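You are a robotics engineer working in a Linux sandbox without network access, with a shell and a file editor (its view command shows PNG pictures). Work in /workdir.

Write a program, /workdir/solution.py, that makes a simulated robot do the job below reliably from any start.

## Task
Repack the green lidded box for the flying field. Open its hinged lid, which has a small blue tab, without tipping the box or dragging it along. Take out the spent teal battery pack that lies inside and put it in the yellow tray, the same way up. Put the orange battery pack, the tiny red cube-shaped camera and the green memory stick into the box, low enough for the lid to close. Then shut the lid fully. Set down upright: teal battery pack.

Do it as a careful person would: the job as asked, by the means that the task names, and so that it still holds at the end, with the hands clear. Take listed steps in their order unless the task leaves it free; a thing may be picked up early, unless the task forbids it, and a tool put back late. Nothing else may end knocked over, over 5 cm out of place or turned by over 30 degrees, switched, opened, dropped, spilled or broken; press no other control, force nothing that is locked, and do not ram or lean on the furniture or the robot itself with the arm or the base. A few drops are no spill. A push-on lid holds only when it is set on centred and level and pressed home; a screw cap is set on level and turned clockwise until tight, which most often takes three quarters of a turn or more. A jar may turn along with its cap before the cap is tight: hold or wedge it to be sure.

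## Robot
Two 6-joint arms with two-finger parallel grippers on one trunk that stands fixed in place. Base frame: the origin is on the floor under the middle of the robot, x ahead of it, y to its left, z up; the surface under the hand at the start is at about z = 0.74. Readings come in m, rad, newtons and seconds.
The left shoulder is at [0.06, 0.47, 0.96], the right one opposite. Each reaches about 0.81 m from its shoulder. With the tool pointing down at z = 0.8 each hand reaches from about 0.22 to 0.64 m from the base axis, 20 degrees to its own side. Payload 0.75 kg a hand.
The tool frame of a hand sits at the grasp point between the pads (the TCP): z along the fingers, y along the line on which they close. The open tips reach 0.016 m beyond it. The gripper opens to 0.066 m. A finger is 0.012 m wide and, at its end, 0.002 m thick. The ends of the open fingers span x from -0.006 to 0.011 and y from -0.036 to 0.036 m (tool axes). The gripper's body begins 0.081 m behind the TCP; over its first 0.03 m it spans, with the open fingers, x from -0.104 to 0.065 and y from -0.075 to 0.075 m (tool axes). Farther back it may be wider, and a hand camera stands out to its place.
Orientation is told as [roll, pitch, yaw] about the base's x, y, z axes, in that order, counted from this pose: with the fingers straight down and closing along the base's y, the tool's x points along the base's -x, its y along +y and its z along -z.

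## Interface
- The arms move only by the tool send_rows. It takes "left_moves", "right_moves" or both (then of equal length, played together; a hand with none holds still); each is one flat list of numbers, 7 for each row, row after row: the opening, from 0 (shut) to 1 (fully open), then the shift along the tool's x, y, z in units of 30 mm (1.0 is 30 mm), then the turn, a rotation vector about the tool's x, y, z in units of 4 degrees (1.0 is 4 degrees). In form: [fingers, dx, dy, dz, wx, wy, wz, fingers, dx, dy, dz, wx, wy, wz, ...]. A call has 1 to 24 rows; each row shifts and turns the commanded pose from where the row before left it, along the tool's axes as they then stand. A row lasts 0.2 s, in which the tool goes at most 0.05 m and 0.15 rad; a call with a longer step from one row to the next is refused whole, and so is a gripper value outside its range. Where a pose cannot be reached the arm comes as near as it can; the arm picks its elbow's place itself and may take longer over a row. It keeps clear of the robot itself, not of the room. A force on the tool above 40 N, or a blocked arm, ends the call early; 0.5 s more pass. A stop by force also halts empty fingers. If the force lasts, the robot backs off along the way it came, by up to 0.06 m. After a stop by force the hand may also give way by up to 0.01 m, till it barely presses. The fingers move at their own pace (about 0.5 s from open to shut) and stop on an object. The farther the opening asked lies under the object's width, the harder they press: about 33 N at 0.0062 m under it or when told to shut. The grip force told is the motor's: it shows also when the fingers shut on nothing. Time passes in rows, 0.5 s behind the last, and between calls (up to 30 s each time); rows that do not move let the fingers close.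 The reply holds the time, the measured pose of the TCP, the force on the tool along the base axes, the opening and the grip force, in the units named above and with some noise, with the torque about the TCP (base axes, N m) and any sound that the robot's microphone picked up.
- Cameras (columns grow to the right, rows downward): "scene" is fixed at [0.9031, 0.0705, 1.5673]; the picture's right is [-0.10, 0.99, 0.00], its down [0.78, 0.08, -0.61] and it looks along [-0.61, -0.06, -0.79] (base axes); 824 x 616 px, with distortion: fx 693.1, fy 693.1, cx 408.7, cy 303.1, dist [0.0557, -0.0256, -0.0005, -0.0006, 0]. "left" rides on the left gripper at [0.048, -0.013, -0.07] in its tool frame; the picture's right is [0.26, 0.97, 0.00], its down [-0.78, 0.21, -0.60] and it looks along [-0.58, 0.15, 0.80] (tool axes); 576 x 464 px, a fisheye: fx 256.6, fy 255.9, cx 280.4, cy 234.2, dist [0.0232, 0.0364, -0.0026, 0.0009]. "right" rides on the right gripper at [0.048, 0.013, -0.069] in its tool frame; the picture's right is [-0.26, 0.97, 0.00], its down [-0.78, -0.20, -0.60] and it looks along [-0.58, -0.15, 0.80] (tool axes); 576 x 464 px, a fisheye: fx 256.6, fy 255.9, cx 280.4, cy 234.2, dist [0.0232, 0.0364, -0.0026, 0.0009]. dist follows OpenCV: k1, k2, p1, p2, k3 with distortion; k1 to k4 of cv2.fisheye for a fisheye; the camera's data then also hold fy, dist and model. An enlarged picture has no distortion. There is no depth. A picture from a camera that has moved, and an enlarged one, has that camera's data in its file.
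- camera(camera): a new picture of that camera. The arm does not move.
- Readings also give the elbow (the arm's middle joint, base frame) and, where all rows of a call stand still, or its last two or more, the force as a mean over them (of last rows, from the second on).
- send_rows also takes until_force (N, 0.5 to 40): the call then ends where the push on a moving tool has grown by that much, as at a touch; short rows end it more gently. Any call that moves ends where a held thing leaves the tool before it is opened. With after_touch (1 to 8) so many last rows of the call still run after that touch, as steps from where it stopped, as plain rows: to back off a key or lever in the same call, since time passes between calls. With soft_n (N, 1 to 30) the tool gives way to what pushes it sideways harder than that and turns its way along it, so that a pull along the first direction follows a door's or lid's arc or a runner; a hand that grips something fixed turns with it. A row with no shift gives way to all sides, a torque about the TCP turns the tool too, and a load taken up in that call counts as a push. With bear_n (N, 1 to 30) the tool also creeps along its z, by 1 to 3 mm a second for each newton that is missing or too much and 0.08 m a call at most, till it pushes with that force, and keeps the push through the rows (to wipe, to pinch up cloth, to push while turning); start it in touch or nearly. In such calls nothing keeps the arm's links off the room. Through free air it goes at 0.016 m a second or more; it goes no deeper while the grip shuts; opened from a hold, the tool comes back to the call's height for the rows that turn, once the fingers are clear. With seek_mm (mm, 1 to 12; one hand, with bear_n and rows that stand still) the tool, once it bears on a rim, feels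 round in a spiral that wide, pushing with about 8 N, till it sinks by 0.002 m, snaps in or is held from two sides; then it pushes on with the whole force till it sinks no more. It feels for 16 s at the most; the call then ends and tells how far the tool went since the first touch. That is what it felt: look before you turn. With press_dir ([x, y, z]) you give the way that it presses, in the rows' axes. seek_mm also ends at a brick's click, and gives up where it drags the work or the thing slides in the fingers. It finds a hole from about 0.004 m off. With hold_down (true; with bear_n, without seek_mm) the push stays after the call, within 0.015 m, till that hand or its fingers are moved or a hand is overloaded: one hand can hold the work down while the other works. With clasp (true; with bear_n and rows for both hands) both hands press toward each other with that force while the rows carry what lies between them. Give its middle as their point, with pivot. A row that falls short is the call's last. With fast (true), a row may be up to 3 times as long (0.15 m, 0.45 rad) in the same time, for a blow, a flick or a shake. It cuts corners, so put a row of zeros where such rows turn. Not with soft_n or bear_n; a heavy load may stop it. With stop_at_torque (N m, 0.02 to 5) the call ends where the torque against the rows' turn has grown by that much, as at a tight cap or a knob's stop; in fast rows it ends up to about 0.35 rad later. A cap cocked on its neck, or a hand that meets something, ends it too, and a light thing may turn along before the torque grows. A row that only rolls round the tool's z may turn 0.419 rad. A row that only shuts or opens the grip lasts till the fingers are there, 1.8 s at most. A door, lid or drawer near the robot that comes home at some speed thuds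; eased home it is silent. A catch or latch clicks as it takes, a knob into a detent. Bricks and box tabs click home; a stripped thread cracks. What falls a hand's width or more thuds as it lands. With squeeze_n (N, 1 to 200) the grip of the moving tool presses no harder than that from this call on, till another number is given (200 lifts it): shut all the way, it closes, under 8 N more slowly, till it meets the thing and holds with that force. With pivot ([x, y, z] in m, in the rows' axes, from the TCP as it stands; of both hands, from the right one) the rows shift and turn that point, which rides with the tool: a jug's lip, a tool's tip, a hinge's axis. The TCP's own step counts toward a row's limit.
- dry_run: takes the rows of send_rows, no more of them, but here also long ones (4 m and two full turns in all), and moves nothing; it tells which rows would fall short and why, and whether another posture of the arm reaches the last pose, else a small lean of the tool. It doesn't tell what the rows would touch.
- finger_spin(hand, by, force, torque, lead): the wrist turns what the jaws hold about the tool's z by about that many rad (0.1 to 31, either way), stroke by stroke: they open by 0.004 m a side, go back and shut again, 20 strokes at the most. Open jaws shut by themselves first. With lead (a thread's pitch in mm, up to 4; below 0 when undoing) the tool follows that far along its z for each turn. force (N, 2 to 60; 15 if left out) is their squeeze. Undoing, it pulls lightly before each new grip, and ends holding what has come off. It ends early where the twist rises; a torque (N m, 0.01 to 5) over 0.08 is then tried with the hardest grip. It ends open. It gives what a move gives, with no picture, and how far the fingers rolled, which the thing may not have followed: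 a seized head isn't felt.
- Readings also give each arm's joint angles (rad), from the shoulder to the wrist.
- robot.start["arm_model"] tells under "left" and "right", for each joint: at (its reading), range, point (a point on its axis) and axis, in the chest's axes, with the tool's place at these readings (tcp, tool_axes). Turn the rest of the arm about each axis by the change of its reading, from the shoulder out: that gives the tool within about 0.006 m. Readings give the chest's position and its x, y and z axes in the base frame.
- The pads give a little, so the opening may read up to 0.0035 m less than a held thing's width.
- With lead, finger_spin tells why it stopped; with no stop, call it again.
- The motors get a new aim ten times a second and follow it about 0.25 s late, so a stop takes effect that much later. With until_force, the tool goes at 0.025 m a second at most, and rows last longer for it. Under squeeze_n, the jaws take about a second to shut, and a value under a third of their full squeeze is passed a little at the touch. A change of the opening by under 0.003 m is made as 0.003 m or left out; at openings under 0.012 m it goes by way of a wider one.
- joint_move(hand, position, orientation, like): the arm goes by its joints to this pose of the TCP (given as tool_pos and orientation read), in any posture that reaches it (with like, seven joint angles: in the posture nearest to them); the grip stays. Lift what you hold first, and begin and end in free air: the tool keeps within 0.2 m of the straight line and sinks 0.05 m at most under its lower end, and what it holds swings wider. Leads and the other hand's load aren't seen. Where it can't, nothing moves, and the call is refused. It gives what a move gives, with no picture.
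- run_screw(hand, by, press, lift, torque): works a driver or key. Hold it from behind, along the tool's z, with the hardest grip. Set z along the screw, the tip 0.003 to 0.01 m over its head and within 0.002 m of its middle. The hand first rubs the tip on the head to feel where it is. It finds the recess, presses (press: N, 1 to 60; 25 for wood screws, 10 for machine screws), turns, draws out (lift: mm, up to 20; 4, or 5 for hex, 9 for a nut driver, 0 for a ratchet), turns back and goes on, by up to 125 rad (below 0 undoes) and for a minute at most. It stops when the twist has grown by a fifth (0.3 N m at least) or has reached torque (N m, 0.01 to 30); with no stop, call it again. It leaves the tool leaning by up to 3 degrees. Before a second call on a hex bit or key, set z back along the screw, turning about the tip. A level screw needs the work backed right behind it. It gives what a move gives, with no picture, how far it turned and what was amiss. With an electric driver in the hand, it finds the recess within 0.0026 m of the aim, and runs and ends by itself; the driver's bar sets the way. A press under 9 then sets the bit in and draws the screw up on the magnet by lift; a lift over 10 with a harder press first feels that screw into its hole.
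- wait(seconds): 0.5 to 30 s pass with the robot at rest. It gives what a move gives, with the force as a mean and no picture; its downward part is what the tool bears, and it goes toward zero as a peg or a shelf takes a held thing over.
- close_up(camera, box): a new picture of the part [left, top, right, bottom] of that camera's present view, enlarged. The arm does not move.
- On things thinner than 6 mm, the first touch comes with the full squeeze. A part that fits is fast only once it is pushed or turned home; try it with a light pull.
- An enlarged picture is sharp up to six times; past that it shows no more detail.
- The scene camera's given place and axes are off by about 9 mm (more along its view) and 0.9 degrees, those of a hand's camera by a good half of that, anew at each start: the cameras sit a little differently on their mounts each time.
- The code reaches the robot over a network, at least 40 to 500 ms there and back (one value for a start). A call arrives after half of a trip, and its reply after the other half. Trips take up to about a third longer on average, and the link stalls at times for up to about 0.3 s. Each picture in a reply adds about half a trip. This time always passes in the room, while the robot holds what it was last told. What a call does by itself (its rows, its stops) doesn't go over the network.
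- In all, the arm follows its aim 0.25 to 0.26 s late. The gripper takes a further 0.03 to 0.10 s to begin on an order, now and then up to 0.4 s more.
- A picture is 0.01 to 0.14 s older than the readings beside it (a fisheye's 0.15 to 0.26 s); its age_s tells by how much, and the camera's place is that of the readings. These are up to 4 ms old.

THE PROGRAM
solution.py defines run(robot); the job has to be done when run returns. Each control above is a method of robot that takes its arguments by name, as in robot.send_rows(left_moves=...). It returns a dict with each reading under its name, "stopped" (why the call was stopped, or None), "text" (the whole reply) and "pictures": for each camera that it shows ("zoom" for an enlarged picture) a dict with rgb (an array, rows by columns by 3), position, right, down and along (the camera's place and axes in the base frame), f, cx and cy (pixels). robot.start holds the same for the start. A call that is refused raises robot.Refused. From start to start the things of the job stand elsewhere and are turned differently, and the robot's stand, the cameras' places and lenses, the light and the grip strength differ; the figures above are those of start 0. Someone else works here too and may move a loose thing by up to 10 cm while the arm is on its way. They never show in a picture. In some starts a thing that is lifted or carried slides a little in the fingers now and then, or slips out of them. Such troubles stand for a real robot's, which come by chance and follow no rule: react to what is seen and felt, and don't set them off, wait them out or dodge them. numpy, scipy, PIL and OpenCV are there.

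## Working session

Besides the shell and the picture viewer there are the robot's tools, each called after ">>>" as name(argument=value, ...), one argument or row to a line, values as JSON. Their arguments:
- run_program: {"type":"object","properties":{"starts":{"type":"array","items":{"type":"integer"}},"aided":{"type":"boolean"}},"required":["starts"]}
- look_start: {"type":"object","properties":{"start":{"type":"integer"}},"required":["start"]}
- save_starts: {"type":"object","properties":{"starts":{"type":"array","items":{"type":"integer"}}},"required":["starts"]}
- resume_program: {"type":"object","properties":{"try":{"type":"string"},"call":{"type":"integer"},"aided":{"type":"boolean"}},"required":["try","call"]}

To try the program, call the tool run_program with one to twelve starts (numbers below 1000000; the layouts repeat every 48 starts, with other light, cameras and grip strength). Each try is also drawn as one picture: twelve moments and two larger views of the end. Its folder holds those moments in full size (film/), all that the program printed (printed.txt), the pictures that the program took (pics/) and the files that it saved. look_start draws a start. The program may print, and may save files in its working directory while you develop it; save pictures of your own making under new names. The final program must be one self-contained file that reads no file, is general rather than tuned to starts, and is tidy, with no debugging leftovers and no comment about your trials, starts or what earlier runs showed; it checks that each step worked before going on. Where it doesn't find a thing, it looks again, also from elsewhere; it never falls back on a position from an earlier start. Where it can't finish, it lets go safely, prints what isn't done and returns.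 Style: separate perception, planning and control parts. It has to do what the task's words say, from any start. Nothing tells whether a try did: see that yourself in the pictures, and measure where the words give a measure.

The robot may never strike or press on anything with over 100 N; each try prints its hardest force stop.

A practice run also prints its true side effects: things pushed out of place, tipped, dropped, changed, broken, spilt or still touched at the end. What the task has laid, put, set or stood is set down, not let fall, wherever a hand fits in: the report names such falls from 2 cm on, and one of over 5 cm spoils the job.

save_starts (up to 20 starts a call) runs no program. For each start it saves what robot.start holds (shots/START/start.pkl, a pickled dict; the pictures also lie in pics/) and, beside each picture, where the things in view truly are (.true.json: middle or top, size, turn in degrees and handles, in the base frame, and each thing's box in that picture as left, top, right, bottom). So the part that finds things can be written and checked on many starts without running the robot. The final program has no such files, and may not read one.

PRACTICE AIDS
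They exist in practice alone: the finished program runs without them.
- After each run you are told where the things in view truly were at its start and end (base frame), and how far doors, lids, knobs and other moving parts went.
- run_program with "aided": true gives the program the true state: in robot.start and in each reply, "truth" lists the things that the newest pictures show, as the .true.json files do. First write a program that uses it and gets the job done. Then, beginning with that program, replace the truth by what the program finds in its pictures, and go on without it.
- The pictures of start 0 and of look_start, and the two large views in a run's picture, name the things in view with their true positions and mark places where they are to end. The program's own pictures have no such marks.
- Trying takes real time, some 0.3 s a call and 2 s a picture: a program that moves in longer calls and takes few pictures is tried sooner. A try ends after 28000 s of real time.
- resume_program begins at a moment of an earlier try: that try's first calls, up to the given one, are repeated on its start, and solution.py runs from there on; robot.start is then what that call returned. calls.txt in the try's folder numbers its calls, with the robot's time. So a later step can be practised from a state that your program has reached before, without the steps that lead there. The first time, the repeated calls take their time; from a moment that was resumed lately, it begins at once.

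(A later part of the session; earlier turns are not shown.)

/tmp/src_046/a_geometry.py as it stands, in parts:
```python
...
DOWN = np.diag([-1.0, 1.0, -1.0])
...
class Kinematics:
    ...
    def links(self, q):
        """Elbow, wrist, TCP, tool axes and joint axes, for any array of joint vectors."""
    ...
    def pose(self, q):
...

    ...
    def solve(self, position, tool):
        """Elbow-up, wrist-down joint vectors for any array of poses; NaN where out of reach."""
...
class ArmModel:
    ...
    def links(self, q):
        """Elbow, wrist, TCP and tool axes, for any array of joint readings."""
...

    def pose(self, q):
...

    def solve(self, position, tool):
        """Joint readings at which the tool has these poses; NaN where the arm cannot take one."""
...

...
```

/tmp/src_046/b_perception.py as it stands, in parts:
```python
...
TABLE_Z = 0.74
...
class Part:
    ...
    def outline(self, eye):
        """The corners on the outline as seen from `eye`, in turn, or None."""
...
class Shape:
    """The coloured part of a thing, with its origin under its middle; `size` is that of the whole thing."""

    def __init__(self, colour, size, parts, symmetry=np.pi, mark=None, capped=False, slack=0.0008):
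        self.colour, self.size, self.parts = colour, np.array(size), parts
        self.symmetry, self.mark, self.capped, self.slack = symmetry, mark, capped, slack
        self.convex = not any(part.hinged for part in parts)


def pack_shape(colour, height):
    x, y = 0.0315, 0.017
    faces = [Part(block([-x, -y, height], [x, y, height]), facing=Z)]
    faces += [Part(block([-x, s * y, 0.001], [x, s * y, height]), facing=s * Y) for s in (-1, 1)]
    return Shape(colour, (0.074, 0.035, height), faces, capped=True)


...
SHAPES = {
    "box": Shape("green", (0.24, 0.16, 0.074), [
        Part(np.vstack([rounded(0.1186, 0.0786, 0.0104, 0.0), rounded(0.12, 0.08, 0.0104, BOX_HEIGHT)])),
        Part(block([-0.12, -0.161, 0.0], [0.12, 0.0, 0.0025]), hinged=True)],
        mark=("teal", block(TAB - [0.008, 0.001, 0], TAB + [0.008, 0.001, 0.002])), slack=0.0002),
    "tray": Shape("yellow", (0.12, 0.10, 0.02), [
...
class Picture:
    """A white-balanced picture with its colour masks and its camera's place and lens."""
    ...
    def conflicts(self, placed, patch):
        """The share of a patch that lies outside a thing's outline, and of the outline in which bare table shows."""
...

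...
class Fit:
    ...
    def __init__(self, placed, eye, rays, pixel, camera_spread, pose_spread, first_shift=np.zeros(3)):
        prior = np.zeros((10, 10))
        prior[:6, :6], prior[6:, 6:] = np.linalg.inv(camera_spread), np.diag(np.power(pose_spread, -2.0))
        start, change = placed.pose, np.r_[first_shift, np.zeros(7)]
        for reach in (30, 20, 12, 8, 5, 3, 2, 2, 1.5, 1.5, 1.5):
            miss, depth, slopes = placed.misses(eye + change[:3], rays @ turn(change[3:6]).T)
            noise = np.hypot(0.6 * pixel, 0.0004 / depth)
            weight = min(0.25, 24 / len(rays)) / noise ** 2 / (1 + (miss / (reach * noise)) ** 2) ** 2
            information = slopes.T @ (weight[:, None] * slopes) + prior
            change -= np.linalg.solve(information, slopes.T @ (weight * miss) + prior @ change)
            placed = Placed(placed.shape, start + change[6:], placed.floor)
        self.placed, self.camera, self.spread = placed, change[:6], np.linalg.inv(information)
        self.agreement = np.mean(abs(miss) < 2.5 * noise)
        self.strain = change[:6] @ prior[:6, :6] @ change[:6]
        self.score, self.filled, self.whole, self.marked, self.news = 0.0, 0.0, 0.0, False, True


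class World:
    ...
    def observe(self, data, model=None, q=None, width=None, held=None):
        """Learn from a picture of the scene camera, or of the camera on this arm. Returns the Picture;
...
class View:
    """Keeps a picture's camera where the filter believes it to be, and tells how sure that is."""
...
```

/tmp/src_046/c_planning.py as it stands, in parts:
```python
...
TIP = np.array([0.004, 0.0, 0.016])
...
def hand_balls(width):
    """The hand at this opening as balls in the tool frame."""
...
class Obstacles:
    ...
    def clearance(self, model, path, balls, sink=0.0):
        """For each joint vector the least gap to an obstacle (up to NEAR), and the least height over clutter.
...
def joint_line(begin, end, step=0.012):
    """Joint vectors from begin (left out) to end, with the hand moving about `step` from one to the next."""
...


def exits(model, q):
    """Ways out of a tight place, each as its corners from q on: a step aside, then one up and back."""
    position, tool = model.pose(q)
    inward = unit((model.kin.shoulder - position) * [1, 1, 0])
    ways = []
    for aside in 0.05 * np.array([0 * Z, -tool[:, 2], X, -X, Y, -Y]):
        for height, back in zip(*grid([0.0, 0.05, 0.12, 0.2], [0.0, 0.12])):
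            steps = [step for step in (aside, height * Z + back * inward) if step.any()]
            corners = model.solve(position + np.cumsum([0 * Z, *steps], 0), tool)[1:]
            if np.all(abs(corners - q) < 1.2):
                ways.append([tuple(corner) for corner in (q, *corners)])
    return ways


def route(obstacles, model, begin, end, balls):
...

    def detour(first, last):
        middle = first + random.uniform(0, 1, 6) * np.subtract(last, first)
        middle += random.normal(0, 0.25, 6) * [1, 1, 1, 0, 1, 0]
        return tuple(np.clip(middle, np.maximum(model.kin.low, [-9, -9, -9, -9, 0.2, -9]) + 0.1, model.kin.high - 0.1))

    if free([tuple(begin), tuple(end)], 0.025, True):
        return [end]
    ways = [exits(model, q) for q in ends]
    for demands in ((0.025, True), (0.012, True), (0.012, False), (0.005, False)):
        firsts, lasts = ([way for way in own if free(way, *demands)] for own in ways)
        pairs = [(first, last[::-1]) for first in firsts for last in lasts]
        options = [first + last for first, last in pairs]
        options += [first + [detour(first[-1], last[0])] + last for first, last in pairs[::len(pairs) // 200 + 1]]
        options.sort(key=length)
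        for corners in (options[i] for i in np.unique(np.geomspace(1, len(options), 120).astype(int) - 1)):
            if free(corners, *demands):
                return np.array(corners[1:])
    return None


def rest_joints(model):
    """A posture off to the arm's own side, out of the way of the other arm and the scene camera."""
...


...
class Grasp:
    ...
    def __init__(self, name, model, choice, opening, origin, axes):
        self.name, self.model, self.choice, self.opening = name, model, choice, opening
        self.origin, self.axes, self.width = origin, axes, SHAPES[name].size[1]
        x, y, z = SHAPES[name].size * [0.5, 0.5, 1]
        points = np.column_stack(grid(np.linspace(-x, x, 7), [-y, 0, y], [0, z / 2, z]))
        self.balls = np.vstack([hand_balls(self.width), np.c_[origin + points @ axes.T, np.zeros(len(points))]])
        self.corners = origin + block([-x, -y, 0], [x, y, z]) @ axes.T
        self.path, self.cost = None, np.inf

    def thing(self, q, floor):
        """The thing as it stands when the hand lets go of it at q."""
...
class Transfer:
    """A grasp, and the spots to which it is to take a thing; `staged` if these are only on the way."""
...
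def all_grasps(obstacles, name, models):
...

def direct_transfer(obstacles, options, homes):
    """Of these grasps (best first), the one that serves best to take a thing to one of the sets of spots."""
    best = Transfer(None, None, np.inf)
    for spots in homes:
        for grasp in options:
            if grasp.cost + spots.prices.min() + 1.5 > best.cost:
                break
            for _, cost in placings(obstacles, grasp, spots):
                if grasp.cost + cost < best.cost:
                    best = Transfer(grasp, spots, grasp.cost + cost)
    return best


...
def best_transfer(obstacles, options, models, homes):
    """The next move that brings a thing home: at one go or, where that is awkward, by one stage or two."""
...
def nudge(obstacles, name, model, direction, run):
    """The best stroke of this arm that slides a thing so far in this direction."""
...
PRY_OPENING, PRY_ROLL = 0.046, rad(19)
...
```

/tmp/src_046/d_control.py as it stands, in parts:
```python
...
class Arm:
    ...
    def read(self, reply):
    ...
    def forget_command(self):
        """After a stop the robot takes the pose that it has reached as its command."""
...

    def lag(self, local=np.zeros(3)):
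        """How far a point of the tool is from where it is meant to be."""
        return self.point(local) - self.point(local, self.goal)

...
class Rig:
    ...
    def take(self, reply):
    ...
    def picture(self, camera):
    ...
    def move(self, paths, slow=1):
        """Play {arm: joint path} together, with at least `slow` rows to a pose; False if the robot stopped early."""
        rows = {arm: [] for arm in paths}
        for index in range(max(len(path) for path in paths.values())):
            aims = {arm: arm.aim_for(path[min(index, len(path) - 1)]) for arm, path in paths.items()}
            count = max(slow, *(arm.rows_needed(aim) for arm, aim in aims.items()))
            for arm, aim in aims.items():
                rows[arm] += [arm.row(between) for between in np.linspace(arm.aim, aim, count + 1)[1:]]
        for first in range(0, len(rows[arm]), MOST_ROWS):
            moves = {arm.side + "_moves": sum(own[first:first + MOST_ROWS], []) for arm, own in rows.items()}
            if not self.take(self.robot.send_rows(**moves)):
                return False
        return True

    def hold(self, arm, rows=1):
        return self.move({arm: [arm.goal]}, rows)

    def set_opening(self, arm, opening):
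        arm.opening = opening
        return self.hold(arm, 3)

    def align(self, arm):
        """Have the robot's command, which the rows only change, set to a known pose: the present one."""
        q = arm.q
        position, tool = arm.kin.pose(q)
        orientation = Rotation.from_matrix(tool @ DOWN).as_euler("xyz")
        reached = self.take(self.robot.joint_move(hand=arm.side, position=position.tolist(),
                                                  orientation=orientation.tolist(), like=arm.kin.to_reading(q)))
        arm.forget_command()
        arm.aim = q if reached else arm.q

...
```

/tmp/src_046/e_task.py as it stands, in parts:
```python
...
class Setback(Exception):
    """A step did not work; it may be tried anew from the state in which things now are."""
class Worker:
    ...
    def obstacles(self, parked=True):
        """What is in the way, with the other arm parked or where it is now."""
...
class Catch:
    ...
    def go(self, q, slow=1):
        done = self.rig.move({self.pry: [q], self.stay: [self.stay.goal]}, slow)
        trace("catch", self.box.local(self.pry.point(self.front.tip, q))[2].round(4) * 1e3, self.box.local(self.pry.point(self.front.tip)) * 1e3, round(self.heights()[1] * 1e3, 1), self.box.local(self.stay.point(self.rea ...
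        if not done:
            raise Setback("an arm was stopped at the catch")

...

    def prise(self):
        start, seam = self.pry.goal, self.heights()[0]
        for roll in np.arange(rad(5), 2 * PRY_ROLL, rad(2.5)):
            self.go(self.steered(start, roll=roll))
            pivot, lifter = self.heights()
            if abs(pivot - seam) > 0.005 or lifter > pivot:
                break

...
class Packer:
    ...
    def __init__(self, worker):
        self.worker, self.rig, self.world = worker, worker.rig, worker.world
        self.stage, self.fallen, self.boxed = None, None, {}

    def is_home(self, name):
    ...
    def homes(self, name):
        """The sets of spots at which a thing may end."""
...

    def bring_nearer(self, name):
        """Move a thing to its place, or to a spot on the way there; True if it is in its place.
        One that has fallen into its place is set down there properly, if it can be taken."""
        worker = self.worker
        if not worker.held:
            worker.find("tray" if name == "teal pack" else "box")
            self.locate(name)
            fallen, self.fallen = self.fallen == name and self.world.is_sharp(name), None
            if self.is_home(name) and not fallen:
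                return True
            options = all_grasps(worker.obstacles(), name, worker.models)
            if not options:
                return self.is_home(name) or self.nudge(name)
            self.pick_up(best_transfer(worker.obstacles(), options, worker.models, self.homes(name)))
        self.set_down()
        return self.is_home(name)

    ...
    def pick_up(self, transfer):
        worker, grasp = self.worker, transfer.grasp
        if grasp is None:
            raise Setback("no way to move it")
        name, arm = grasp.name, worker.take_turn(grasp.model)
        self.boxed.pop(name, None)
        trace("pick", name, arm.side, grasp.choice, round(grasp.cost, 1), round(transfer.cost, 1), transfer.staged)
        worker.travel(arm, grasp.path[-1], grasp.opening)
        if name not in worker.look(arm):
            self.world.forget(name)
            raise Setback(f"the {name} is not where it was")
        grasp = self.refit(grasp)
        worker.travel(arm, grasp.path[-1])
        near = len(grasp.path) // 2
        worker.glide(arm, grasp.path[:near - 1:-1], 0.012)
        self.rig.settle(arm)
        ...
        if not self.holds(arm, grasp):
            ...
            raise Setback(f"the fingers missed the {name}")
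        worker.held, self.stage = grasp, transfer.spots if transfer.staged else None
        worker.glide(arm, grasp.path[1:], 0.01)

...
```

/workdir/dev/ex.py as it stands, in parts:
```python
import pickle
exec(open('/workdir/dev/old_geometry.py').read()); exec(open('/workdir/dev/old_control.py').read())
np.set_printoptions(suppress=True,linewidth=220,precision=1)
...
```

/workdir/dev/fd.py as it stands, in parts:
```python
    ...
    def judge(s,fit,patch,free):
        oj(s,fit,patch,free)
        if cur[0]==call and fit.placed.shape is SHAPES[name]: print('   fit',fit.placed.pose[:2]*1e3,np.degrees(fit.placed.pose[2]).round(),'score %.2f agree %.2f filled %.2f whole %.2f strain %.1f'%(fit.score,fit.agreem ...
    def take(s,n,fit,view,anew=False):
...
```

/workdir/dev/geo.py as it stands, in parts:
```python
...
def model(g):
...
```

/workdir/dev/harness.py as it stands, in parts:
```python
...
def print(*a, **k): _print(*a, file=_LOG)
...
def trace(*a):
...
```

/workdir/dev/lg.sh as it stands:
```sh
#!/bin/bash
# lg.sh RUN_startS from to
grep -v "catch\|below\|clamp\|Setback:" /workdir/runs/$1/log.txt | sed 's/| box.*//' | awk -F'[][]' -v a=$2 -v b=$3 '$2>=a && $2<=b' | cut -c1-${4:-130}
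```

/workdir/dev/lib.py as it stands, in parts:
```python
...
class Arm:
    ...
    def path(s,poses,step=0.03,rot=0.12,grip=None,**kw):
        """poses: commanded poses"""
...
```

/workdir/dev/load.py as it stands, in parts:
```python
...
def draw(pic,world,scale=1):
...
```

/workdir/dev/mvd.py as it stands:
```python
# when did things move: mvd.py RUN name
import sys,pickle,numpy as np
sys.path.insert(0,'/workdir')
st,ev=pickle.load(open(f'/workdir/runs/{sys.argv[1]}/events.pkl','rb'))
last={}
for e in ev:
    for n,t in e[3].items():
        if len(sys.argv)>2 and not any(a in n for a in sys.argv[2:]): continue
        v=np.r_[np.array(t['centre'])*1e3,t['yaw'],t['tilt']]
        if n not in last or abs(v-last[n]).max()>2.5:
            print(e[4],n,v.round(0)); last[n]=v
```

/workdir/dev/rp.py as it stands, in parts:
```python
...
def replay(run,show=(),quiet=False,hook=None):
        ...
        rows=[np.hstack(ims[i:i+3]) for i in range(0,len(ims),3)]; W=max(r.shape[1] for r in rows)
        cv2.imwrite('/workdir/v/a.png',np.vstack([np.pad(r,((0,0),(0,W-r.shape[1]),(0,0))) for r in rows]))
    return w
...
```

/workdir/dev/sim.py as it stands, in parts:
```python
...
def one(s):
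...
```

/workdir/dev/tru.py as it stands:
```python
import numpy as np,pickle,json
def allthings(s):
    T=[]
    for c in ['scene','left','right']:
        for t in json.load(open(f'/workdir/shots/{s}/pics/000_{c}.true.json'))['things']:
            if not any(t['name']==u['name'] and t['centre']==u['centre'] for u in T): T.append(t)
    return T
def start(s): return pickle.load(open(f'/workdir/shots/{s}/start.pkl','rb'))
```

```bash
cd /workdir && n=$(awk '/^\[[0-9]+\]/{c=$1} /out of reach/{print c}' runs/039_start9/texts.txt); echo $n; python - <<'EOF'
import re
t=open('/workdir/runs/039_start9/texts.txt').read()
B=re.split(r'(?m)^(?=\[\d+\] )',t)
i=[k for k,b in enumerate(B) if 'out of reach' in b][0]
for b in B[i-2:i+4]:
    print(b.split()[0],[l for l in b.split('\n') if l.startswith(('left_tool_pos','left_joint','left hand','left_elbow','right_tool_pos'))])
EOF
python dev/fs.py 039 9; grep -n "touch\|down" runs/039_start9/log.txt | cut -c1-70 | tail -12; python - <<'EOF'
import glob,re,numpy as np
# how far the measured pose was from the goal can't be read from logs; list the highest TCP per run instead
for f in sorted(glob.glob('/workdir/runs/04[1-7]*/texts.txt')):
    z=[float(m) for m in re.findall(r'tool_pos: \[[^,]*, [^,]*, ([0-9.]+)\]',open(f).read())]
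    if max(z)>1.25: print(f.split('/')[-2],max(z),end='; ')
EOF
```

```text
[183]
[180] ['left_tool_pos: [0.234, 0.1881, 0.7864]', 'left_joint angles: [0.96, 0.323, 0.0, 2.178, 0.162, 0.649, 2.503]', 'left_elbow: [0.147, 0.346, 1.2263]', 'right_tool_pos: [0.3631, -0.3939, 1.0752]']
[181] ['left_tool_pos: [0.2339, 0.1882, 0.7864]', 'left_joint angles: [0.958, 0.321, 0.0, 2.178, 0.162, 0.649, 2.505]', 'left_elbow: [0.147, 0.346, 1.2263]', 'right_tool_pos: [0.3631, -0.3939, 1.0752]']
[183] ['left_tool_pos: [0.2338, 0.1842, 0.7595]', 'left_joint angles: [0.969, 0.41, 0.0, 2.164, 0.173, 0.579, 2.485]', 'left_elbow: [0.1589, 0.3262, 1.2111]', "left hand out of reach, approached as far as the arm can: row 11 (row 11: the arm would meet the robot's body; short by 0.004 m and 0.0 rad)", 'right_tool_pos: [0.3631, -0.3939, 1.0752]']
[184] ['left_tool_pos: [0.2338, 0.1843, 0.7592]', 'left_joint angles: [0.969, 0.412, 0.0, 2.164, 0.173, 0.579, 2.487]', 'left_elbow: [0.1589, 0.3262, 1.2111]', 'right_tool_pos: [0.3631, -0.3939, 1.0752]']
[185] ['left_tool_pos: [0.2334, 0.1842, 0.8191]', 'left_joint angles: [0.97, 0.243, 0.0, 2.145, 0.136, 0.764, 2.536]', 'left_elbow: [0.1329, 0.363, 1.2371]', 'right_tool_pos: [0.3631, -0.3939, 1.0752]']
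[186] ['left_tool_pos: [0.165, 0.3083, 0.9222]', 'left_joint angles: [0.897, -0.44, 0.0, 2.48, 0.105, 1.112, 2.477]', 'left_elbow: [0.0139, 0.5279, 1.257]', 'right_tool_pos: [0.3631, -0.3938, 1.0752]']
9 catch lid58:R2.6 lid105:R5.2 tea:L4.3/7.6 ora:L13.7/15.4 cam:L3.0/3.9 sti:L0.9/1.2 lid58:L0.5 lid0:L0.9 {227 click} OK calls 238 real 707 sim 469.9 box [-5.  5.  0.] y3 t0 lid -0.0
54:[96] down [0.6 1.4 0. ] | box [-4.  2.  0.] y4 t0 lid 107.4
59:[108] touch [ 2.7 -1.8  7.3] 34.7 | box [-4.  2.  0.] y4 t0 lid 107
64:[125] down [ 0.3  0.6 -0.7] | box [-4.  2.  0.] y4 t0 lid 107.4
69:[135] touch [-0.2 -1.7  0.9] 35.6 | box [-4.  2.  0.] y4 t0 lid 107
70:[136] touch [ 1.8 -2.5  3.9] 35.6 | box [-4.  2.  0.] y4 t0 lid 107
71:[137] touch [ 2.9 -3.1  6.9] 35.6 | box [-4.  2.  0.] y4 t0 lid 107
76:[154] down [-0.3  0.7  0.2] | box [-4.  2.  0.] y4 t0 lid 107.5
81:[166] touch [-1.8 -2.6  5.3] 17.8 | box [-3.  2.  0.] y4 t0 lid 107
86:[183] down [-1.4 -0.2  3.4] | box [-3.  2.  0.] y4 t0 lid 107.5
91:[196] touch [-0.3  0.4  4.2] 15.8 | box [-3.  2.  0.] y4 t0 lid 107
92:[197] touch [ 0.5 -0.3  6.7] 15.8 | box [-3.  2.  0.] y4 t0 lid 107
047_start114 1.3; 047_start119 1.4652; 
```

```bash
cd /workdir && cat dev/sim.py
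```

```text
# paper runs: sim.py mode seed layouts...   mode: plain | move | slip
from load import *
mode,seed=sys.argv[1],int(sys.argv[2]); TEAL=pickle.load(open('/tmp/teal.pkl','rb'))
def setup(s,r):
    st=start(s); ms=[ArmModel(st,k) for k in('left','right')]; T=allthings(s); th={}; cl=Clutter()
    pic=Picture(st['pictures']['scene']); cl.add(pic,[]); cl.heights[:]=0; cl.bare=cl.table.copy(); tall=np.zeros_like(cl.heights)
    for t in T:
        n={v:k for k,v in NAMES.items()}.get(t['name'])
        if 'size' not in t: continue
        c=np.array(t['centre'][:2]); y=rad(t['yaw'])
        if n=='camera': y-=np.pi/2; c=c-0.0055*np.array([np.cos(y),np.sin(y)])
        if n: th[n]=Placed(SHAPES[n],[*(c+r.normal(0,0.002,2)),y+r.normal(0,0.01),0])
        else:
            m=np.linalg.norm(cl.feet[...,:2]-c,axis=2)<max(t['size'][:2])/2+0.008; tall[m]=np.maximum(tall[m],t['size'][2]+0.02)
    cl.heights=np.maximum(tall,ndimage.grey_dilation(tall*(tall>0.05),structure=cl.BERTH)); cl.bare&=cl.heights==0
    return ms,th,cl
def free(th,cl,name,p):
    x,y=SHAPES[name].size[:2]/2*[0.85,1]; pts=p.point(np.column_stack(grid(np.linspace(-x,x,5),[-y,0,y],[0])))
    if cl.height_at(pts).max()>0 or cl.edge_distance(pts).min()<0.006 or pts[:,0].min()<0.185: return False
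    return not any(n!=name and t.floor==TABLE_Z and np.all(abs(t.local(pts)[:,:2])<t.shape.size[:2]/2+MARGIN,1).any() for n,t in th.items())
MARGIN=0.003 if mode=='slip' else 0.01
def one(s):
    r=np.random.default_rng(seed*100+s); ms,th,cl=setup(s,r); log=[]; O=lambda:Obstacles(dict(th),cl,{m:rest_joints(m) for m in ms})
    if len(th)<5: return 'missing '+str(list(th)),True
    sh=[m.kin.shoulder for m in ms]; home=lambda n:n in th and (th[n].floor==TABLE_Z+TRAY_FLOOR if n=='teal pack' else th[n].floor>=TABLE_Z+BOX_FLOOR)
    def homes(n):
        if n=='teal pack': return [spots_in_tray(th['tray'])]
        h=[spots_in_box(th['box'],n,sum(o!=n and not home(o) for o in NEW_THINGS),sh)]
        return h+[spots_on_pack(th['orange pack'])] if n=='stick' and home('orange pack') else h
    def do(t,n):
        for sp in ([t.spots] if t.staged else homes(n),):
            f=[(c,p,k.floor) for k in sp for p,c in placings(O(),t.grasp,k)]
        c,p,fl=min(f,key=lambda x:x[0]); old=th[n]; new=t.grasp.thing(p[0],fl)
        rt=[route(O().changed(**{n:None}) if 0 else O(),t.grasp.model,rest_joints(t.grasp.model),t.grasp.path[-1],hand_balls(t.grasp.opening)),route(O().changed(**{n:None}),t.grasp.model,t.grasp.path[-1],p[-1],t.grasp.balls)]
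        th[n]=new; rt.append(route(O(),t.grasp.model,p[-1],rest_joints(t.grasp.model),hand_balls(release_width(t.grasp))))
        log.append('%s:%s%.1f/%.1f%s%s'%(n[:3],t.grasp.model.side[0].upper(),t.grasp.cost,t.cost,'S'*t.staged,''.join('!route%d'%i for i,x in enumerate(rt) if x is None)))
        if n==victim and mode=='slip' and not done:
            for _ in range(200):
                a=r.uniform(0,1); xy=old.origin[:2]*(1-a)+new.origin[:2]*a+r.normal(0,0.025,2); p=Placed(SHAPES[n],[*xy,r.uniform(0,6.28),0])
                if free(th,cl,n,p): th[n]=p; done.append(1); log.append('SLIP(%.0f,%.0f,%.0f)'%(*xy*1e3,np.degrees(p.pose[2]))); break
    victim=r.choice(['teal pack',*NEW_THINGS] if mode=='slip' else NEW_THINGS); done=[]
    for n in NEW_THINGS:
        t=early_transfer(O(),n,ms,homes(n))
        if t: do(t,n)
    c=catch_braces(O(),ms)[2]; log.append('catch%.1f'%c)
    b=th['box']; th['box']=b=Placed(b.shape,b.pose+[r.uniform(-.009,0),r.uniform(.001,.007),rad(r.uniform(1.5,4)),LID_OPEN+rad(r.uniform(-1,3))])
    x,y,a=TEAL.get(s,(0,0,0)); th['teal pack']=Placed(SHAPES['teal pack'],[b.pose[0]+x,b.pose[1]+y,rad(a),0],TABLE_Z+BOX_FLOOR)
    for n in ('teal pack',*NEW_THINGS):
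        if mode=='move' and n==victim:
            for _ in range(200):
                d=rot_z(r.uniform(0,6.28))@X*r.uniform(.03,.1); p=Placed(SHAPES[n],th[n].pose+[*d[:2],r.normal(0,.4),0])
                if free(th,cl,n,p): th[n]=p; log.append('MOVE %s(%.0f,%.0f,%.0f)'%(n[:3],*p.pose[:2]*1e3,np.degrees(p.pose[2]))); break
        for k in range(7):
            if home(n): break
            o=O(); opts=all_grasps(o,n,ms); t=best_transfer(o,opts,ms,homes(n))
            if t.grasp: do(t,n); continue
            st=freeing_stroke(o,n,ms) if not opts else None
            if st is None or st.path is None: break
            p,tl=st.model.pose(st.path); tip=p+tl@TIP; low=tip[tip[:,2]<tip[:,2].min()+0.001]; d=low[-1]-low[0]; d*=1-0.012/np.linalg.norm(d)
            th[n]=Placed(th[n].shape,th[n].pose+[*d[:2],r.normal(0,.15),0],th[n].floor); log.append('nudge%.1f'%st.cost)
        if not home(n):
            pickle.dump(dict(st={k:v for k,v in start(s).items() if k!='pictures'},errors={m.side:m.errors for m in ms},things={k:(t.pose,t.floor) for k,t in th.items()},clutter={**cl.__dict__,'bounds':[]}),open(f'/tmp/st_{mode}{seed}_{s}.pkl','wb'))
            return ' '.join(log)+' FAIL '+n+(' nograsp' if not opts else ' notransfer'),False
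    return ' '.join(log),True
for s in map(int,sys.argv[3:]):
    t0=time.time(); l,ok=one(s); print(mode,seed,s,l,'%.0fs'%(time.time()-t0),flush=True)
```

```bash
cd /workdir && export OMP_NUM_THREADS=1 && python dev/mvd.py 047_start114 orange; python dev/mvd.py 047_start121 "mini camera"; python dev/mvd.py 047_start120 "mini camera"; dev/lg.sh 047_start121 140 160; dev/lg.sh 047_start120 232 256; cd dev; cat > x108.py <<'EOF'
from rp import *
import io,contextlib
st,ev=pickle.load(open('/workdir/runs/047_start108/events.pkl','rb'))
calls=[e[4] for e in ev if e[0]=='observe']
import re
pick=int(re.search(r'\[(\d+)\] pick teal',open('/workdir/runs/047_start108/log.txt').read())[1])
with contextlib.redirect_stdout(io.StringIO()): w=replay('047_start108/',[pick])
m=[k for k in w.slots if isinstance(k,ArmModel) and k.side=='right'][0]
e=[e for e in ev if e[0]=='observe' and len(e[1])>1 and e[1][1]=='right' and e[4]>pick][0]
d0,_,q0,width=e[1][:4]; P=Picture(d0); p,t=m.kin.pose(q0); eye=(P.eye-p)@t; ax=t.T@P.axes
oj=View.judge
def judge(s,fit,patch,free):
    oj(s,fit,patch,free)
    if fit.placed.shape is SHAPES['teal pack']: print('   fit',fit.placed.pose[:2]*1e3,np.degrees(fit.placed.pose[2]).round(),'score %.2f agree %.2f filled %.2f whole %.2f strain %.1f'%(fit.score,fit.agreement,fit.filled,fit.whole,fit.strain),s.picture.conflicts(fit.placed,patch))
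View.judge=judge
ims=[]
for f in ('128','138','147'):
    j=json.load(open(f'/workdir/runs/046_start108/pics/{f}_right.json')); j['rgb']=cv2.imread(f'/workdir/runs/046_start108/pics/{f}_right.png')[...,::-1].copy()
    Q=Picture(j); tool=Q.axes@ax.T; q=m.kin.solve(Q.eye-tool@eye,tool)
    w2=copy.deepcopy(w); m2=[k for k in w2.slots if isinstance(k,ArmModel) and k.side=='right'][0]
    for k in w2.slots:
        if isinstance(k,ArmModel): k.errors=w2.mean[w2.slots[k]]
    print(f,w2['teal pack'].pose[:2]*1e3); out=w2.observe(j,m2,q,width); print(out.found)
    im=draw(out,w2,3); 
    im2=im.copy(); im2[cv2.resize(out.masks['teal'].astype('uint8'),None,fx=3,fy=3,interpolation=0)>0]=(255,128,0); im2[cv2.resize(out.masks['dark'].astype('uint8'),None,fx=3,fy=3,interpolation=0)>0]=(0,0,120)
    ims.append(np.vstack([im[50:560,600:1050],im2[50:560,600:1050]]))
cv2.imwrite('/workdir/v/a.png',np.hstack(ims))
EOF
python x108.py
```

```text
0 orange [ 293.  -20.  759. -113.    0.]
152 orange [ 342.   56.  759. -110.    0.]
168 orange [ 342.   55.  759. -120.    2.]
172 orange [ 529.   90.  848. -175.    2.]
180 orange [ 558.   84.  763. -175.    0.]
276 orange [ 555.   88.  763. -176.    0.]
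0 mini camera [ 282.  137.  749. -161.    0.]
152 mini camera [ 328.  111.  749. -164.    0.]
167 mini camera [ 327.  113.  753. -165.   17.]
172 mini camera [535. -77. 845. 168.  17.]
180 mini camera [551. -63. 753. 170.   0.]
0 mini camera [320. 155. 749. 174.   0.]
243 mini camera [348. 225. 749. 175.   0.]
264 mini camera [273.  37. 810. 150.   0.]
271 mini camera [271.  37. 749. 150.   0.]
289 mini camera [270.  36. 752. 160.  11.]
294 mini camera [ 492. -120.  847.   96.   20.]
303 mini camera [ 497. -115.  753.  103.    0.]
366 mini camera [ 491. -118.  753.  102.    0.]
[143] see right  box(6,-6,-0)lid106.4/106.0 ora(7,-5,-0)
[143] pick camera right [180   0  24 -12   0   0] 7.2 13.2 False 
[148] see right  cam(6,-4,1)
[148] SETBACK the camera does not lie as planned  
[148] pick camera right [180 -40  -8   0   0   0] 1.3 10.6 False 
[152] see right  sti(-0,-7,-1)
[152] SETBACK the camera is not where it was  
[155] see scene  box(6,-6,-0)lid106.4/106.0 tra(6,-7,-1) ora(6,-7,-0) tea(5,-6,0) sti(0,-7,-0) cam(7,-4,2)
[155] pick camera right [180 -20 -16   0   0   0] 2.1 10.6 False 
[159] see right  tra(6,-7,-0) cam(7,-5,0)
[233] see right  box(-1,9,0)lid107.0/106.2 ora(-1,10,0)
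[233] pick camera right [  0 -40  -8   0   0   0] 2.2 7.2 False 
[237] see right  cam(-5,8,0)
[243] see right 
[244] down [-0.5 -0.1  1. ] 
[245] shut 9.4 [-0.7  0.3  0.8] 
[247] SETBACK the fingers missed the camera  
[250] see scene  box(-2,8,0)lid107.0/106.2 tra(0,6,0) ora(-1,9,0) tea(1,5,2) sti(0,11,1) cam(-5,7,1)
[250] pick camera left [0 0 0 0 0 0] 51.0 57.7 True 
[254] see left  cam(-6,6,0)
128 [502.6 -19.4]
   fit [503.7 -15.9] 7.0 score 0.00 agree 0.55 filled 0.97 whole 1.00 strain 0.2 (np.float64(0.0), np.float64(0.0))
   fit [504.1 -16. ] 7.0 score 0.00 agree 0.52 filled 0.98 whole 1.00 strain 0.2 (np.float64(0.0009517011658339282), np.float64(0.0))
   fit [504.8 -15.8] 7.0 score 0.00 agree 0.54 filled 0.97 whole 1.00 strain 0.2 (np.float64(0.006186057577920533), np.float64(0.0))
   fit [510.3 -32.1] 92.0 score 0.00 agree 0.38 filled 0.48 whole 1.00 strain 0.0 (np.float64(0.0968355936236022), np.float64(0.0))
   fit [504.5 -17.9] 182.0 score 0.00 agree 0.55 filled 0.96 whole 1.00 strain 0.0 (np.float64(0.0), np.float64(0.0))
['box']
138 [502.6 -19.4]
   fit [504.5 -20.2] 3.0 score 0.61 agree 0.61 filled 0.97 whole 1.00 strain 1.0 (np.float64(0.0035419126328217238), np.float64(0.0))
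   fit [504.6 -20. ] 3.0 score 0.61 agree 0.61 filled 0.98 whole 1.00 strain 1.2 (np.float64(0.006847697756788666), np.float64(0.0))
   fit [504.  -18.6] 6.0 score 0.00 agree 0.57 filled 0.98 whole 1.00 strain 0.9 (np.float64(0.0023612750885478157), np.float64(0.0))
   fit [510.2 -35.2] 92.0 score 0.00 agree 0.37 filled 0.49 whole 1.00 strain 0.0 (np.float64(0.09634002361275089), np.float64(0.0))
   fit [504.4 -20.4] 183.0 score 0.00 agree 0.59 filled 0.97 whole 1.00 strain 0.8 (np.float64(0.0035419126328217238), np.float64(0.0))
['teal pack']
147 [502.6 -19.4]
   fit [504.3 -20.5] 2.0 score 0.60 agree 0.60 filled 0.97 whole 1.00 strain 0.9 (np.float64(0.0030812988859919414), np.float64(0.0))
   fit [504.3 -20.5] 2.0 score 0.60 agree 0.60 filled 0.97 whole 1.00 strain 0.9 (np.float64(0.0030812988859919414), np.float64(0.0))
   fit [504.6 -18.7] 6.0 score 0.00 agree 0.52 filled 0.98 whole 1.00 strain 0.7 (np.float64(0.013273287508888362), np.float64(0.0))
   fit [508.6 -35.4] 92.0 score 0.00 agree 0.39 filled 0.48 whole 1.00 strain 0.0 (np.float64(0.09480919649205972), np.float64(0.0))
   fit [504.2 -20.6] 182.0 score 0.00 agree 0.59 filled 0.97 whole 1.00 strain 0.7 (np.float64(0.002133206921071344), np.float64(0.0))
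['teal pack']
```

View /workdir/v/a.png

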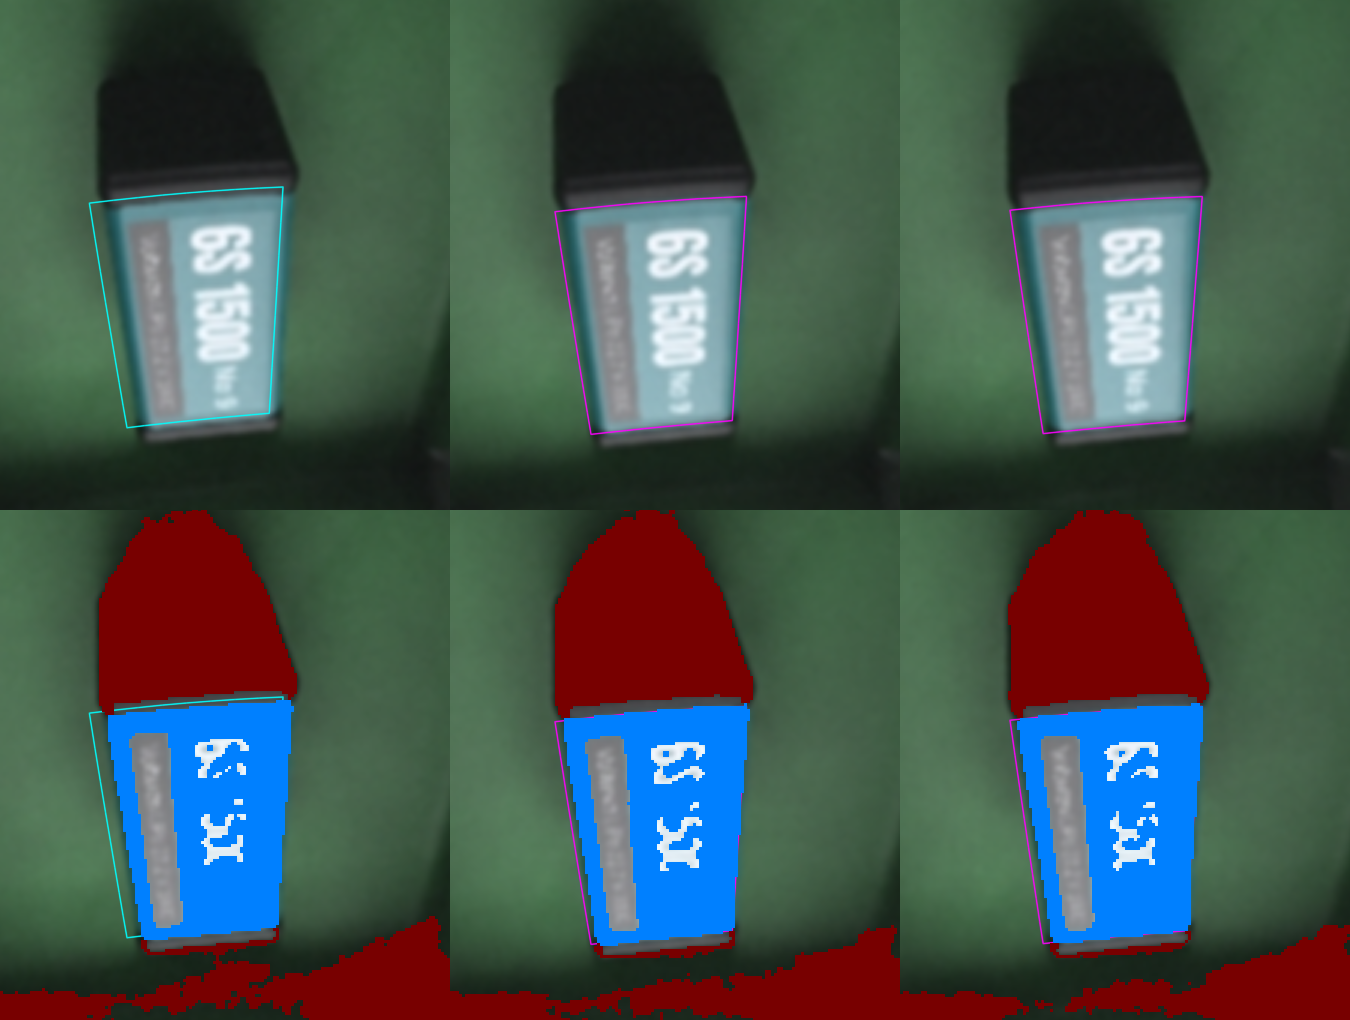

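```bash
cd /workdir && cat > dev/ed.py <<'EOF'
def sub(p, *pairs):
    p='/workdir/src/'+p; s=open(p).read()
    for a,b in pairs:
        assert s.count(a)==1,(p,a,s.count(a))
        s=s.replace(a,b)
    open(p,'w').write(s)
EOF
cd dev && python - <<'EOF'
from ed import sub
sub('b_perception.py',('''        self.agreement = np.mean(abs(miss) < 2.5 * noise)
''','''        self.agreement = np.mean(abs(miss) < 2.5 * noise + placed.shape.rounding / depth)
'''),
('''    """The coloured part of a thing, with its origin under its middle; `size` is that of the whole thing."""

    def __init__(self, colour, size, parts, symmetry=np.pi, mark=None, capped=False, slack=0.0008):
        self.colour, self.size, self.parts = colour, np.array(size), parts
''','''    """The coloured part of a thing, with its origin under its middle; `size` is that of the whole thing.
    A `capped` thing has dark ends, and `rounding` is how far soft edges blur its outline."""

    def __init__(self, colour, size, parts, symmetry=np.pi, mark=None, capped=False, rounding=0.0, slack=0.0008):
        self.colour, self.size, self.parts, self.rounding = colour, np.array(size), parts, rounding
'''),
('''faces, capped=True)''','''faces, capped=True, rounding=0.0007)'''))
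sub('c_planning.py',
('''def exits(model, q):''','''def is_easy(model, q):
    """Whether the arm is neither stretched nor has its wrist over its shoulder, where rows cannot steer it."""
    reach = model.links(q)[1] - model.kin.shoulder
    return (np.hypot(reach[..., 0], reach[..., 1]) > 0.13) & (np.linalg.norm(reach, axis=-1) < 0.601)


def exits(model, q):'''),
('''            if np.all(abs(corners - q) < 1.2):
''','''            if np.all(abs(corners - q) < 1.2) and is_easy(model, corners).all():
'''),
('''    def detour(first, last):
        middle = first + random.uniform(0, 1, 6) * np.subtract(last, first)
        middle += random.normal(0, 0.25, 6) * [1, 1, 1, 0, 1, 0]
        return tuple(np.clip(middle, np.maximum(model.kin.low, [-9, -9, -9, -9, 0.2, -9]) + 0.1, model.kin.high - 0.1))
''','''    def detour(first, last):
        """One more corner between two, or none, that does not take the hand needlessly high."""
        q = first + random.uniform(0, 1, (4, 6)) * np.subtract(last, first)
        q += random.normal(0, 0.25, q.shape) * [1, 1, 1, 0, 1, 0]
        q = np.clip(q, np.maximum(model.kin.low, [-9, -9, -9, -9, 0.2, -9]) + 0.1, model.kin.high - 0.1)
        low = model.pose(q)[0][:, 2] < max(*positions[:, 2], TABLE_Z + 0.35)
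        return [tuple(corner) for corner in q[low & is_easy(model, q)][:1]]
'''),
('''first + [detour(first[-1], last[0])] + last''','''first + detour(first[-1], last[0]) + last'''))
sub('d_control.py',
('''            if not self.take(self.robot.send_rows(**moves)):
                return False
        return True

    def hold''','''            if not self.take(self.robot.send_rows(**moves)):
                return False
            if "out of reach" in self.text:
                return all([self.recover(arm) for arm in paths])
        return all([np.linalg.norm(arm.lag()) < 0.03 or self.recover(arm) for arm in paths])

    def recover(self, arm):
        """An arm did not follow its rows: go on from where it is. True if it very nearly got to its goal."""
        near = np.linalg.norm(arm.lag(TIP)) < 0.008
        trace("recover", arm.side, arm.lag(TIP) * 1e3)
        self.align(arm)
        return near

    def hold'''),
('''        orientation = Rotation.from_matrix(tool @ DOWN).as_euler("xyz")
''','''        orientation = Rotation.from_matrix(tool @ DOWN).as_euler("xyz")
        arm.forget_command()
'''),
('''    def lag(self, local=np.zeros(3)):''','''    def twist(self):
        """The torque with which the wrist strains to roll."""
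        return self.STIFFNESS[5] * (self.aim - self.q)[5]

    def lag(self, local=np.zeros(3)):'''))
sub('e_task.py',
('''    def prise(self):
''','''    def prise(self):
        """Roll till the tab is lifted, and a little farther as long as the catch still holds it down."""
'''),
('''            if abs(pivot - seam) > 0.005 or lifter > pivot:
''','''            resisted = self.front.end * self.pry.twist() / PRY_OPENING > 8.0
            if abs(pivot - seam) > 0.005 or lifter > pivot + 0.003 * resisted:
'''))
EOF
export OMP_NUM_THREADS=1; python x108.py | grep -v "score 0.00"; cd ..; ./mk.sh dev; sed -i 's/"roll", round((self.pry.aim - self.pry.q)\[5\] \* 30 \/ PRY_OPENING \* self.front.end)/"roll", round(self.pry.twist() \/ PRY_OPENING * self.front.end)/' src/e_task.py; cd dev; (python rd.py 047_start114 047_start119 047_start120 047_start121 045_start48 045_start67 > /tmp/a1.txt & python rd.py 047_start113 047_start115 047_start118 043_start44 042_start41 045_start91 > /tmp/a2.txt; wait); cut -c1-400 /tmp/a1.txt /tmp/a2.txt
```

```text
128 [502.6 -19.4]
   fit [503.7 -15.9] 7.0 score 0.77 agree 0.77 filled 0.97 whole 1.00 strain 0.2 (np.float64(0.0), np.float64(0.0))
   fit [504.1 -16. ] 7.0 score 0.76 agree 0.76 filled 0.98 whole 1.00 strain 0.2 (np.float64(0.0009517011658339282), np.float64(0.0))
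   fit [504.8 -15.8] 7.0 score 0.76 agree 0.76 filled 0.97 whole 1.00 strain 0.2 (np.float64(0.006186057577920533), np.float64(0.0))
   fit [504.5 -17.9] 182.0 score 0.63 agree 0.63 filled 0.96 whole 1.00 strain 0.0 (np.float64(0.0), np.float64(0.0))
['box', 'teal pack']
138 [502.6 -19.4]
   fit [504.5 -20.2] 3.0 score 0.78 agree 0.78 filled 0.97 whole 1.00 strain 1.0 (np.float64(0.0035419126328217238), np.float64(0.0))
   fit [504.6 -20. ] 3.0 score 0.86 agree 0.86 filled 0.98 whole 1.00 strain 1.2 (np.float64(0.006847697756788666), np.float64(0.0))
['teal pack']
147 [502.6 -19.4]
   fit [504.3 -20.5] 2.0 score 0.73 agree 0.73 filled 0.97 whole 1.00 strain 0.9 (np.float64(0.0030812988859919414), np.float64(0.0))
   fit [504.3 -20.5] 2.0 score 0.73 agree 0.73 filled 0.97 whole 1.00 strain 0.9 (np.float64(0.0030812988859919414), np.float64(0.0))
   fit [504.6 -18.7] 6.0 score 0.74 agree 0.75 filled 0.98 whole 1.00 strain 0.7 (np.float64(0.013273287508888362), np.float64(0.0))
   fit [504.2 -20.6] 182.0 score 0.72 agree 0.72 filled 0.97 whole 1.00 strain 0.7 (np.float64(0.002133206921071344), np.float64(0.0))
['teal pack']
2366 solution.py
047_start114 
047_start119 
047_start120 [0]s - +ora
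047_start121 [68]r - +ora
045_start48 [98]r -ora +
045_start67 [89]s -tra +
047_start113 [0]r - +ora; [6]l - +ora
047_start115 
047_start118 
043_start44 
042_start41 [20]r -ora +
045_start91 [97]s -tra +; [112]r - +tra; [123]r - +tra; [168]r - +tra; [180]r - +tra; [220]s -ora +
```

```bash
cd /workdir/dev && python - <<'EOF'
from ed import sub
sub('c_planning.py',('''        self.path, self.cost = None, np.inf

    def thing''','''        self.kind, self.path, self.cost = (name, model, *choice[:2]), None, np.inf

    def thing'''))
sub('e_task.py',
('''        self.stage, self.fallen, self.boxed = None, None, {}
''','''        self.stage, self.fallen, self.boxed, self.failed = None, None, {}, []
'''),
('''    def bring_nearer(self, name):''','''    def options(self, name):
        """The grasps on a thing, best first. A kind that has just failed counts as worse."""
        options = all_grasps(self.worker.obstacles(), name, self.worker.models)
        for grasp in options:
            grasp.cost += 1.5 * self.failed.count(grasp.kind)
        return sorted(options, key=lambda grasp: grasp.cost)

    def bring_nearer(self, name):'''),
('''            options = all_grasps(worker.obstacles(), name, worker.models)
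            if not options:''','''            options = self.options(name)
            if not options:'''),
('''        self.boxed.pop(name, None)
''','''        self.boxed.pop(name, None)
        self.failed.append(grasp.kind)
'''),
('''        worker.held, self.stage = grasp, transfer.spots if transfer.staged else None
''','''        worker.held, self.stage, self.failed = grasp, transfer.spots if transfer.staged else None, []
'''))
EOF
cd .. && ./mk.sh dev && timeout 570 dev/sims.sh r48 "plain 5"; cat /tmp/sim_r48_*.txt | wc -l; grep -h "route\|FAIL\|Error" /tmp/sim_r48_*.txt
```

```text
2374 solution.py
48
plain 5 40 catch0.0 tea:R0.0/0.0 ora:R5.5/8.5 cam:R2.6/4.8 sti:R7.0/7.2!route0!route1 6s
```

```bash
cd /workdir/dev && export OMP_NUM_THREADS=1 && sed 's#/workdir/src/#/tmp/src_046/#' load.py > load_old.py && sed 's/from load import/from load_old import/' sim.py > sim_old.py && python sim_old.py plain 5 40; cat > rt40.py <<'EOF'
import sys; sys.argv=['x','plain','5']
exec(open('sim.py').read())
_r=route
def route(ob,model,a,b,balls):
    out=_r(ob,model,a,b,balls)
    if out is None:
        for q in (a,b):
            e,w,p,t=model.links(q); print('q',q.round(2),'tcp',p*1e3,'wrist',np.hypot(*(w-model.kin.shoulder)[:2]),np.linalg.norm(w-model.kin.shoulder),'clear',ob.clearance(model,q,balls), 'z',t[:,2].round(2)*100)
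            W=exits(model,q); print('  exits',len(W),[round(1e3*min([ob.clearance(model,joint_line(np.array(x),np.array(y)),balls)[0].min() for x,y in zip(w,w[1:])],default=1)) for w in W])
        print({k:(v.pose*[1e3,1e3,57,57]).round() for k,v in ob.things.items()})
    return out
print(one(40))
EOF
python rt40.py
```

```text
plain 5 40 catch0.0 tea:R0.0/0.0 ora:R5.5/8.5 cam:R2.6/4.8 sti:R7.0/7.2!route0 6s
q [ 0.2 -0.2  1.8  0.   1.5  0. ] tcp [ 366.9 -391.6 1073.2] wrist 0.2986772454688859 0.43195408604297425 clear (array([0.]), array([1.])) z [   9.    2. -100.]
  exits 36 [1000, 40, 40, 40, 40, 40, 40, 40, 40, 40, 40, 40, 40, 40, 40, 40, 40, 40, 40, 40, 40, 40, 40, 40, 40, 40, 40, 40, 40, 40, 40, 40, 40, 40, 40, 40]
q [ 1.2  0.9  1.  -0.   1.4 -0.2] tcp [260.6  12.4 817.1] wrist 0.556270068749848 0.5588660105369901 clear (array([0.]), array([1.])) z [ -3. -17. -98.]
  exits 35 [1000, -13, -2, -13, -2, -11, -6, 5, -13, 3, -4, -2, -1, 8, -45, -6, -19, -13, -13, -3, -6, -3, -5, -3, -4, -3, -3, -10, -20, -13, -22, -13, -20, -13, -17]
{'tray': array([ 269., -322.,  177.,    0.]), 'orange pack': array([ 466., -176.,   93.,    0.]), 'box': array([ 405., -161.,    3.,  106.]), 'camera': array([ 407., -197.,    3.,    0.]), 'stick': array([259.,  -7., -87.,   0.]), 'teal pack': array([ 269., -322.,   -2.,    0.])}
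q [ 1.2  0.9  1.  -0.   1.4 -0.2] tcp [260.6  12.4 817.1] wrist 0.556270068749848 0.5588660105369901 clear (array([0.]), array([1.])) z [ -3. -17. -98.]
  exits 35 [1000, -13, -2, -13, -2, -11, -2, 5, -13, 3, -3, -2, -1, 8, -45, -6, -19, -13, -13, 4, -6, 4, -2, 4, 3, 4, 4, -10, -20, -13, -22, -13, -20, -13, -17]
q [0.7 0.5 1.6 0.1 1.2 0.8] tcp [ 367.5 -169.1  851.1] wrist 0.4506647683069286 0.45913854897509976 clear (array([0.]), array([1.])) z [-17.   4. -98.]
  exits 48 [1000, 24, 40, 39, 40, 40, 40, 40, 40, 40, 40, 40, 40, 40, 40, 40, 40, 24, 40, 40, 40, 40, 40, 40, 24, 4, 24, 24, 24, 24, 24, 24, -3, -3, -3, -3, -3, -3, -3, -3, 25, 25, 25, 25, 25, 25, 25, 25]
{'tray': array([ 269., -322.,  177.,    0.]), 'orange pack': array([ 466., -176.,   93.,    0.]), 'box': array([ 405., -161.,    3.,  106.]), 'camera': array([ 407., -197.,    3.,    0.]), 'teal pack': array([ 269., -322.,   -2.,    0.])}
('catch0.0 tea:R0.0/0.0 ora:R5.5/8.5 cam:R2.6/4.8 sti:R7.0/7.2!route0!route1', True)
```

```bash
cd /workdir/dev && python - <<'EOF'
from ed import sub
sub('c_planning.py',('''def direct_transfer(obstacles, options, homes):''','''def can_get_to(obstacles, grasp):
    model = grasp.model
    return route(obstacles, model, rest_joints(model), grasp.path[-1], hand_balls(grasp.opening)) is not None


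def direct_transfer(obstacles, options, homes):'''),
('''                if grasp.cost + cost < best.cost:
                    best = Transfer(grasp, spots''','''                if grasp.cost + cost < best.cost and can_get_to(obstacles, grasp):
                    best = Transfer(grasp, spots'''))
sub('e_task.py',
('''            options = self.options(name)
            if not options:
                return self.is_home(name) or self.nudge(name)
            self.pick_up(best_transfer(worker.obstacles(), options, worker.models, self.homes(name)))
''','''            transfer = best_transfer(worker.obstacles(), self.options(name), worker.models, self.homes(name))
            if transfer.grasp is None:
                return self.is_home(name) or self.nudge(name)
            self.pick_up(transfer)
'''),
('''        if grasp is None:
            raise Setback("no way to move it")
''',''))
EOF
sed -i 's/st=freeing_stroke(o,n,ms) if not opts else None/st=freeing_stroke(o,n,ms)/' sim.py; export OMP_NUM_THREADS=1; python sim.py plain 5 40; cd .. && ./mk.sh dev && dev/sims.sh r48b "plain 6" "move 2" "slip 2"; cat /tmp/sim_r48b_*.txt | wc -l; grep -h "route\|FAIL\|Error" /tmp/sim_r48b_*.txt; awk '{print $NF}' /tmp/sim_r48b_*.txt | sort -n | tail -3
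```

```text
plain 5 40 catch0.0 tea:R0.0/0.0 ora:R5.5/8.5 cam:R2.6/4.8 sti:L1.2/6.4S sti:R4.8/5.0 15s
2377 solution.py
Still running in the background as job /tmp/bash_jobs.1000/e8a6fc8791e9 (pid 14698).
```

```bash
cat /tmp/bash_jobs.1000/e8a6fc8791e9/rc 2>/dev/null; cat /tmp/sim_r48b_*.txt | wc -l; grep -h "route\|FAIL\|Error" /tmp/sim_r48b_*.txt; pgrep -fa sim.py | cut -c1-80
```

```text
0
144
slip 2 43 catch0.0 tea:R0.0/0.1 ora:R1.8/5.1 cam:R5.5/7.8 SLIP(353,87,157) cam:R10.6/13.0 sti:R5.8/5.8!route1 12s
```

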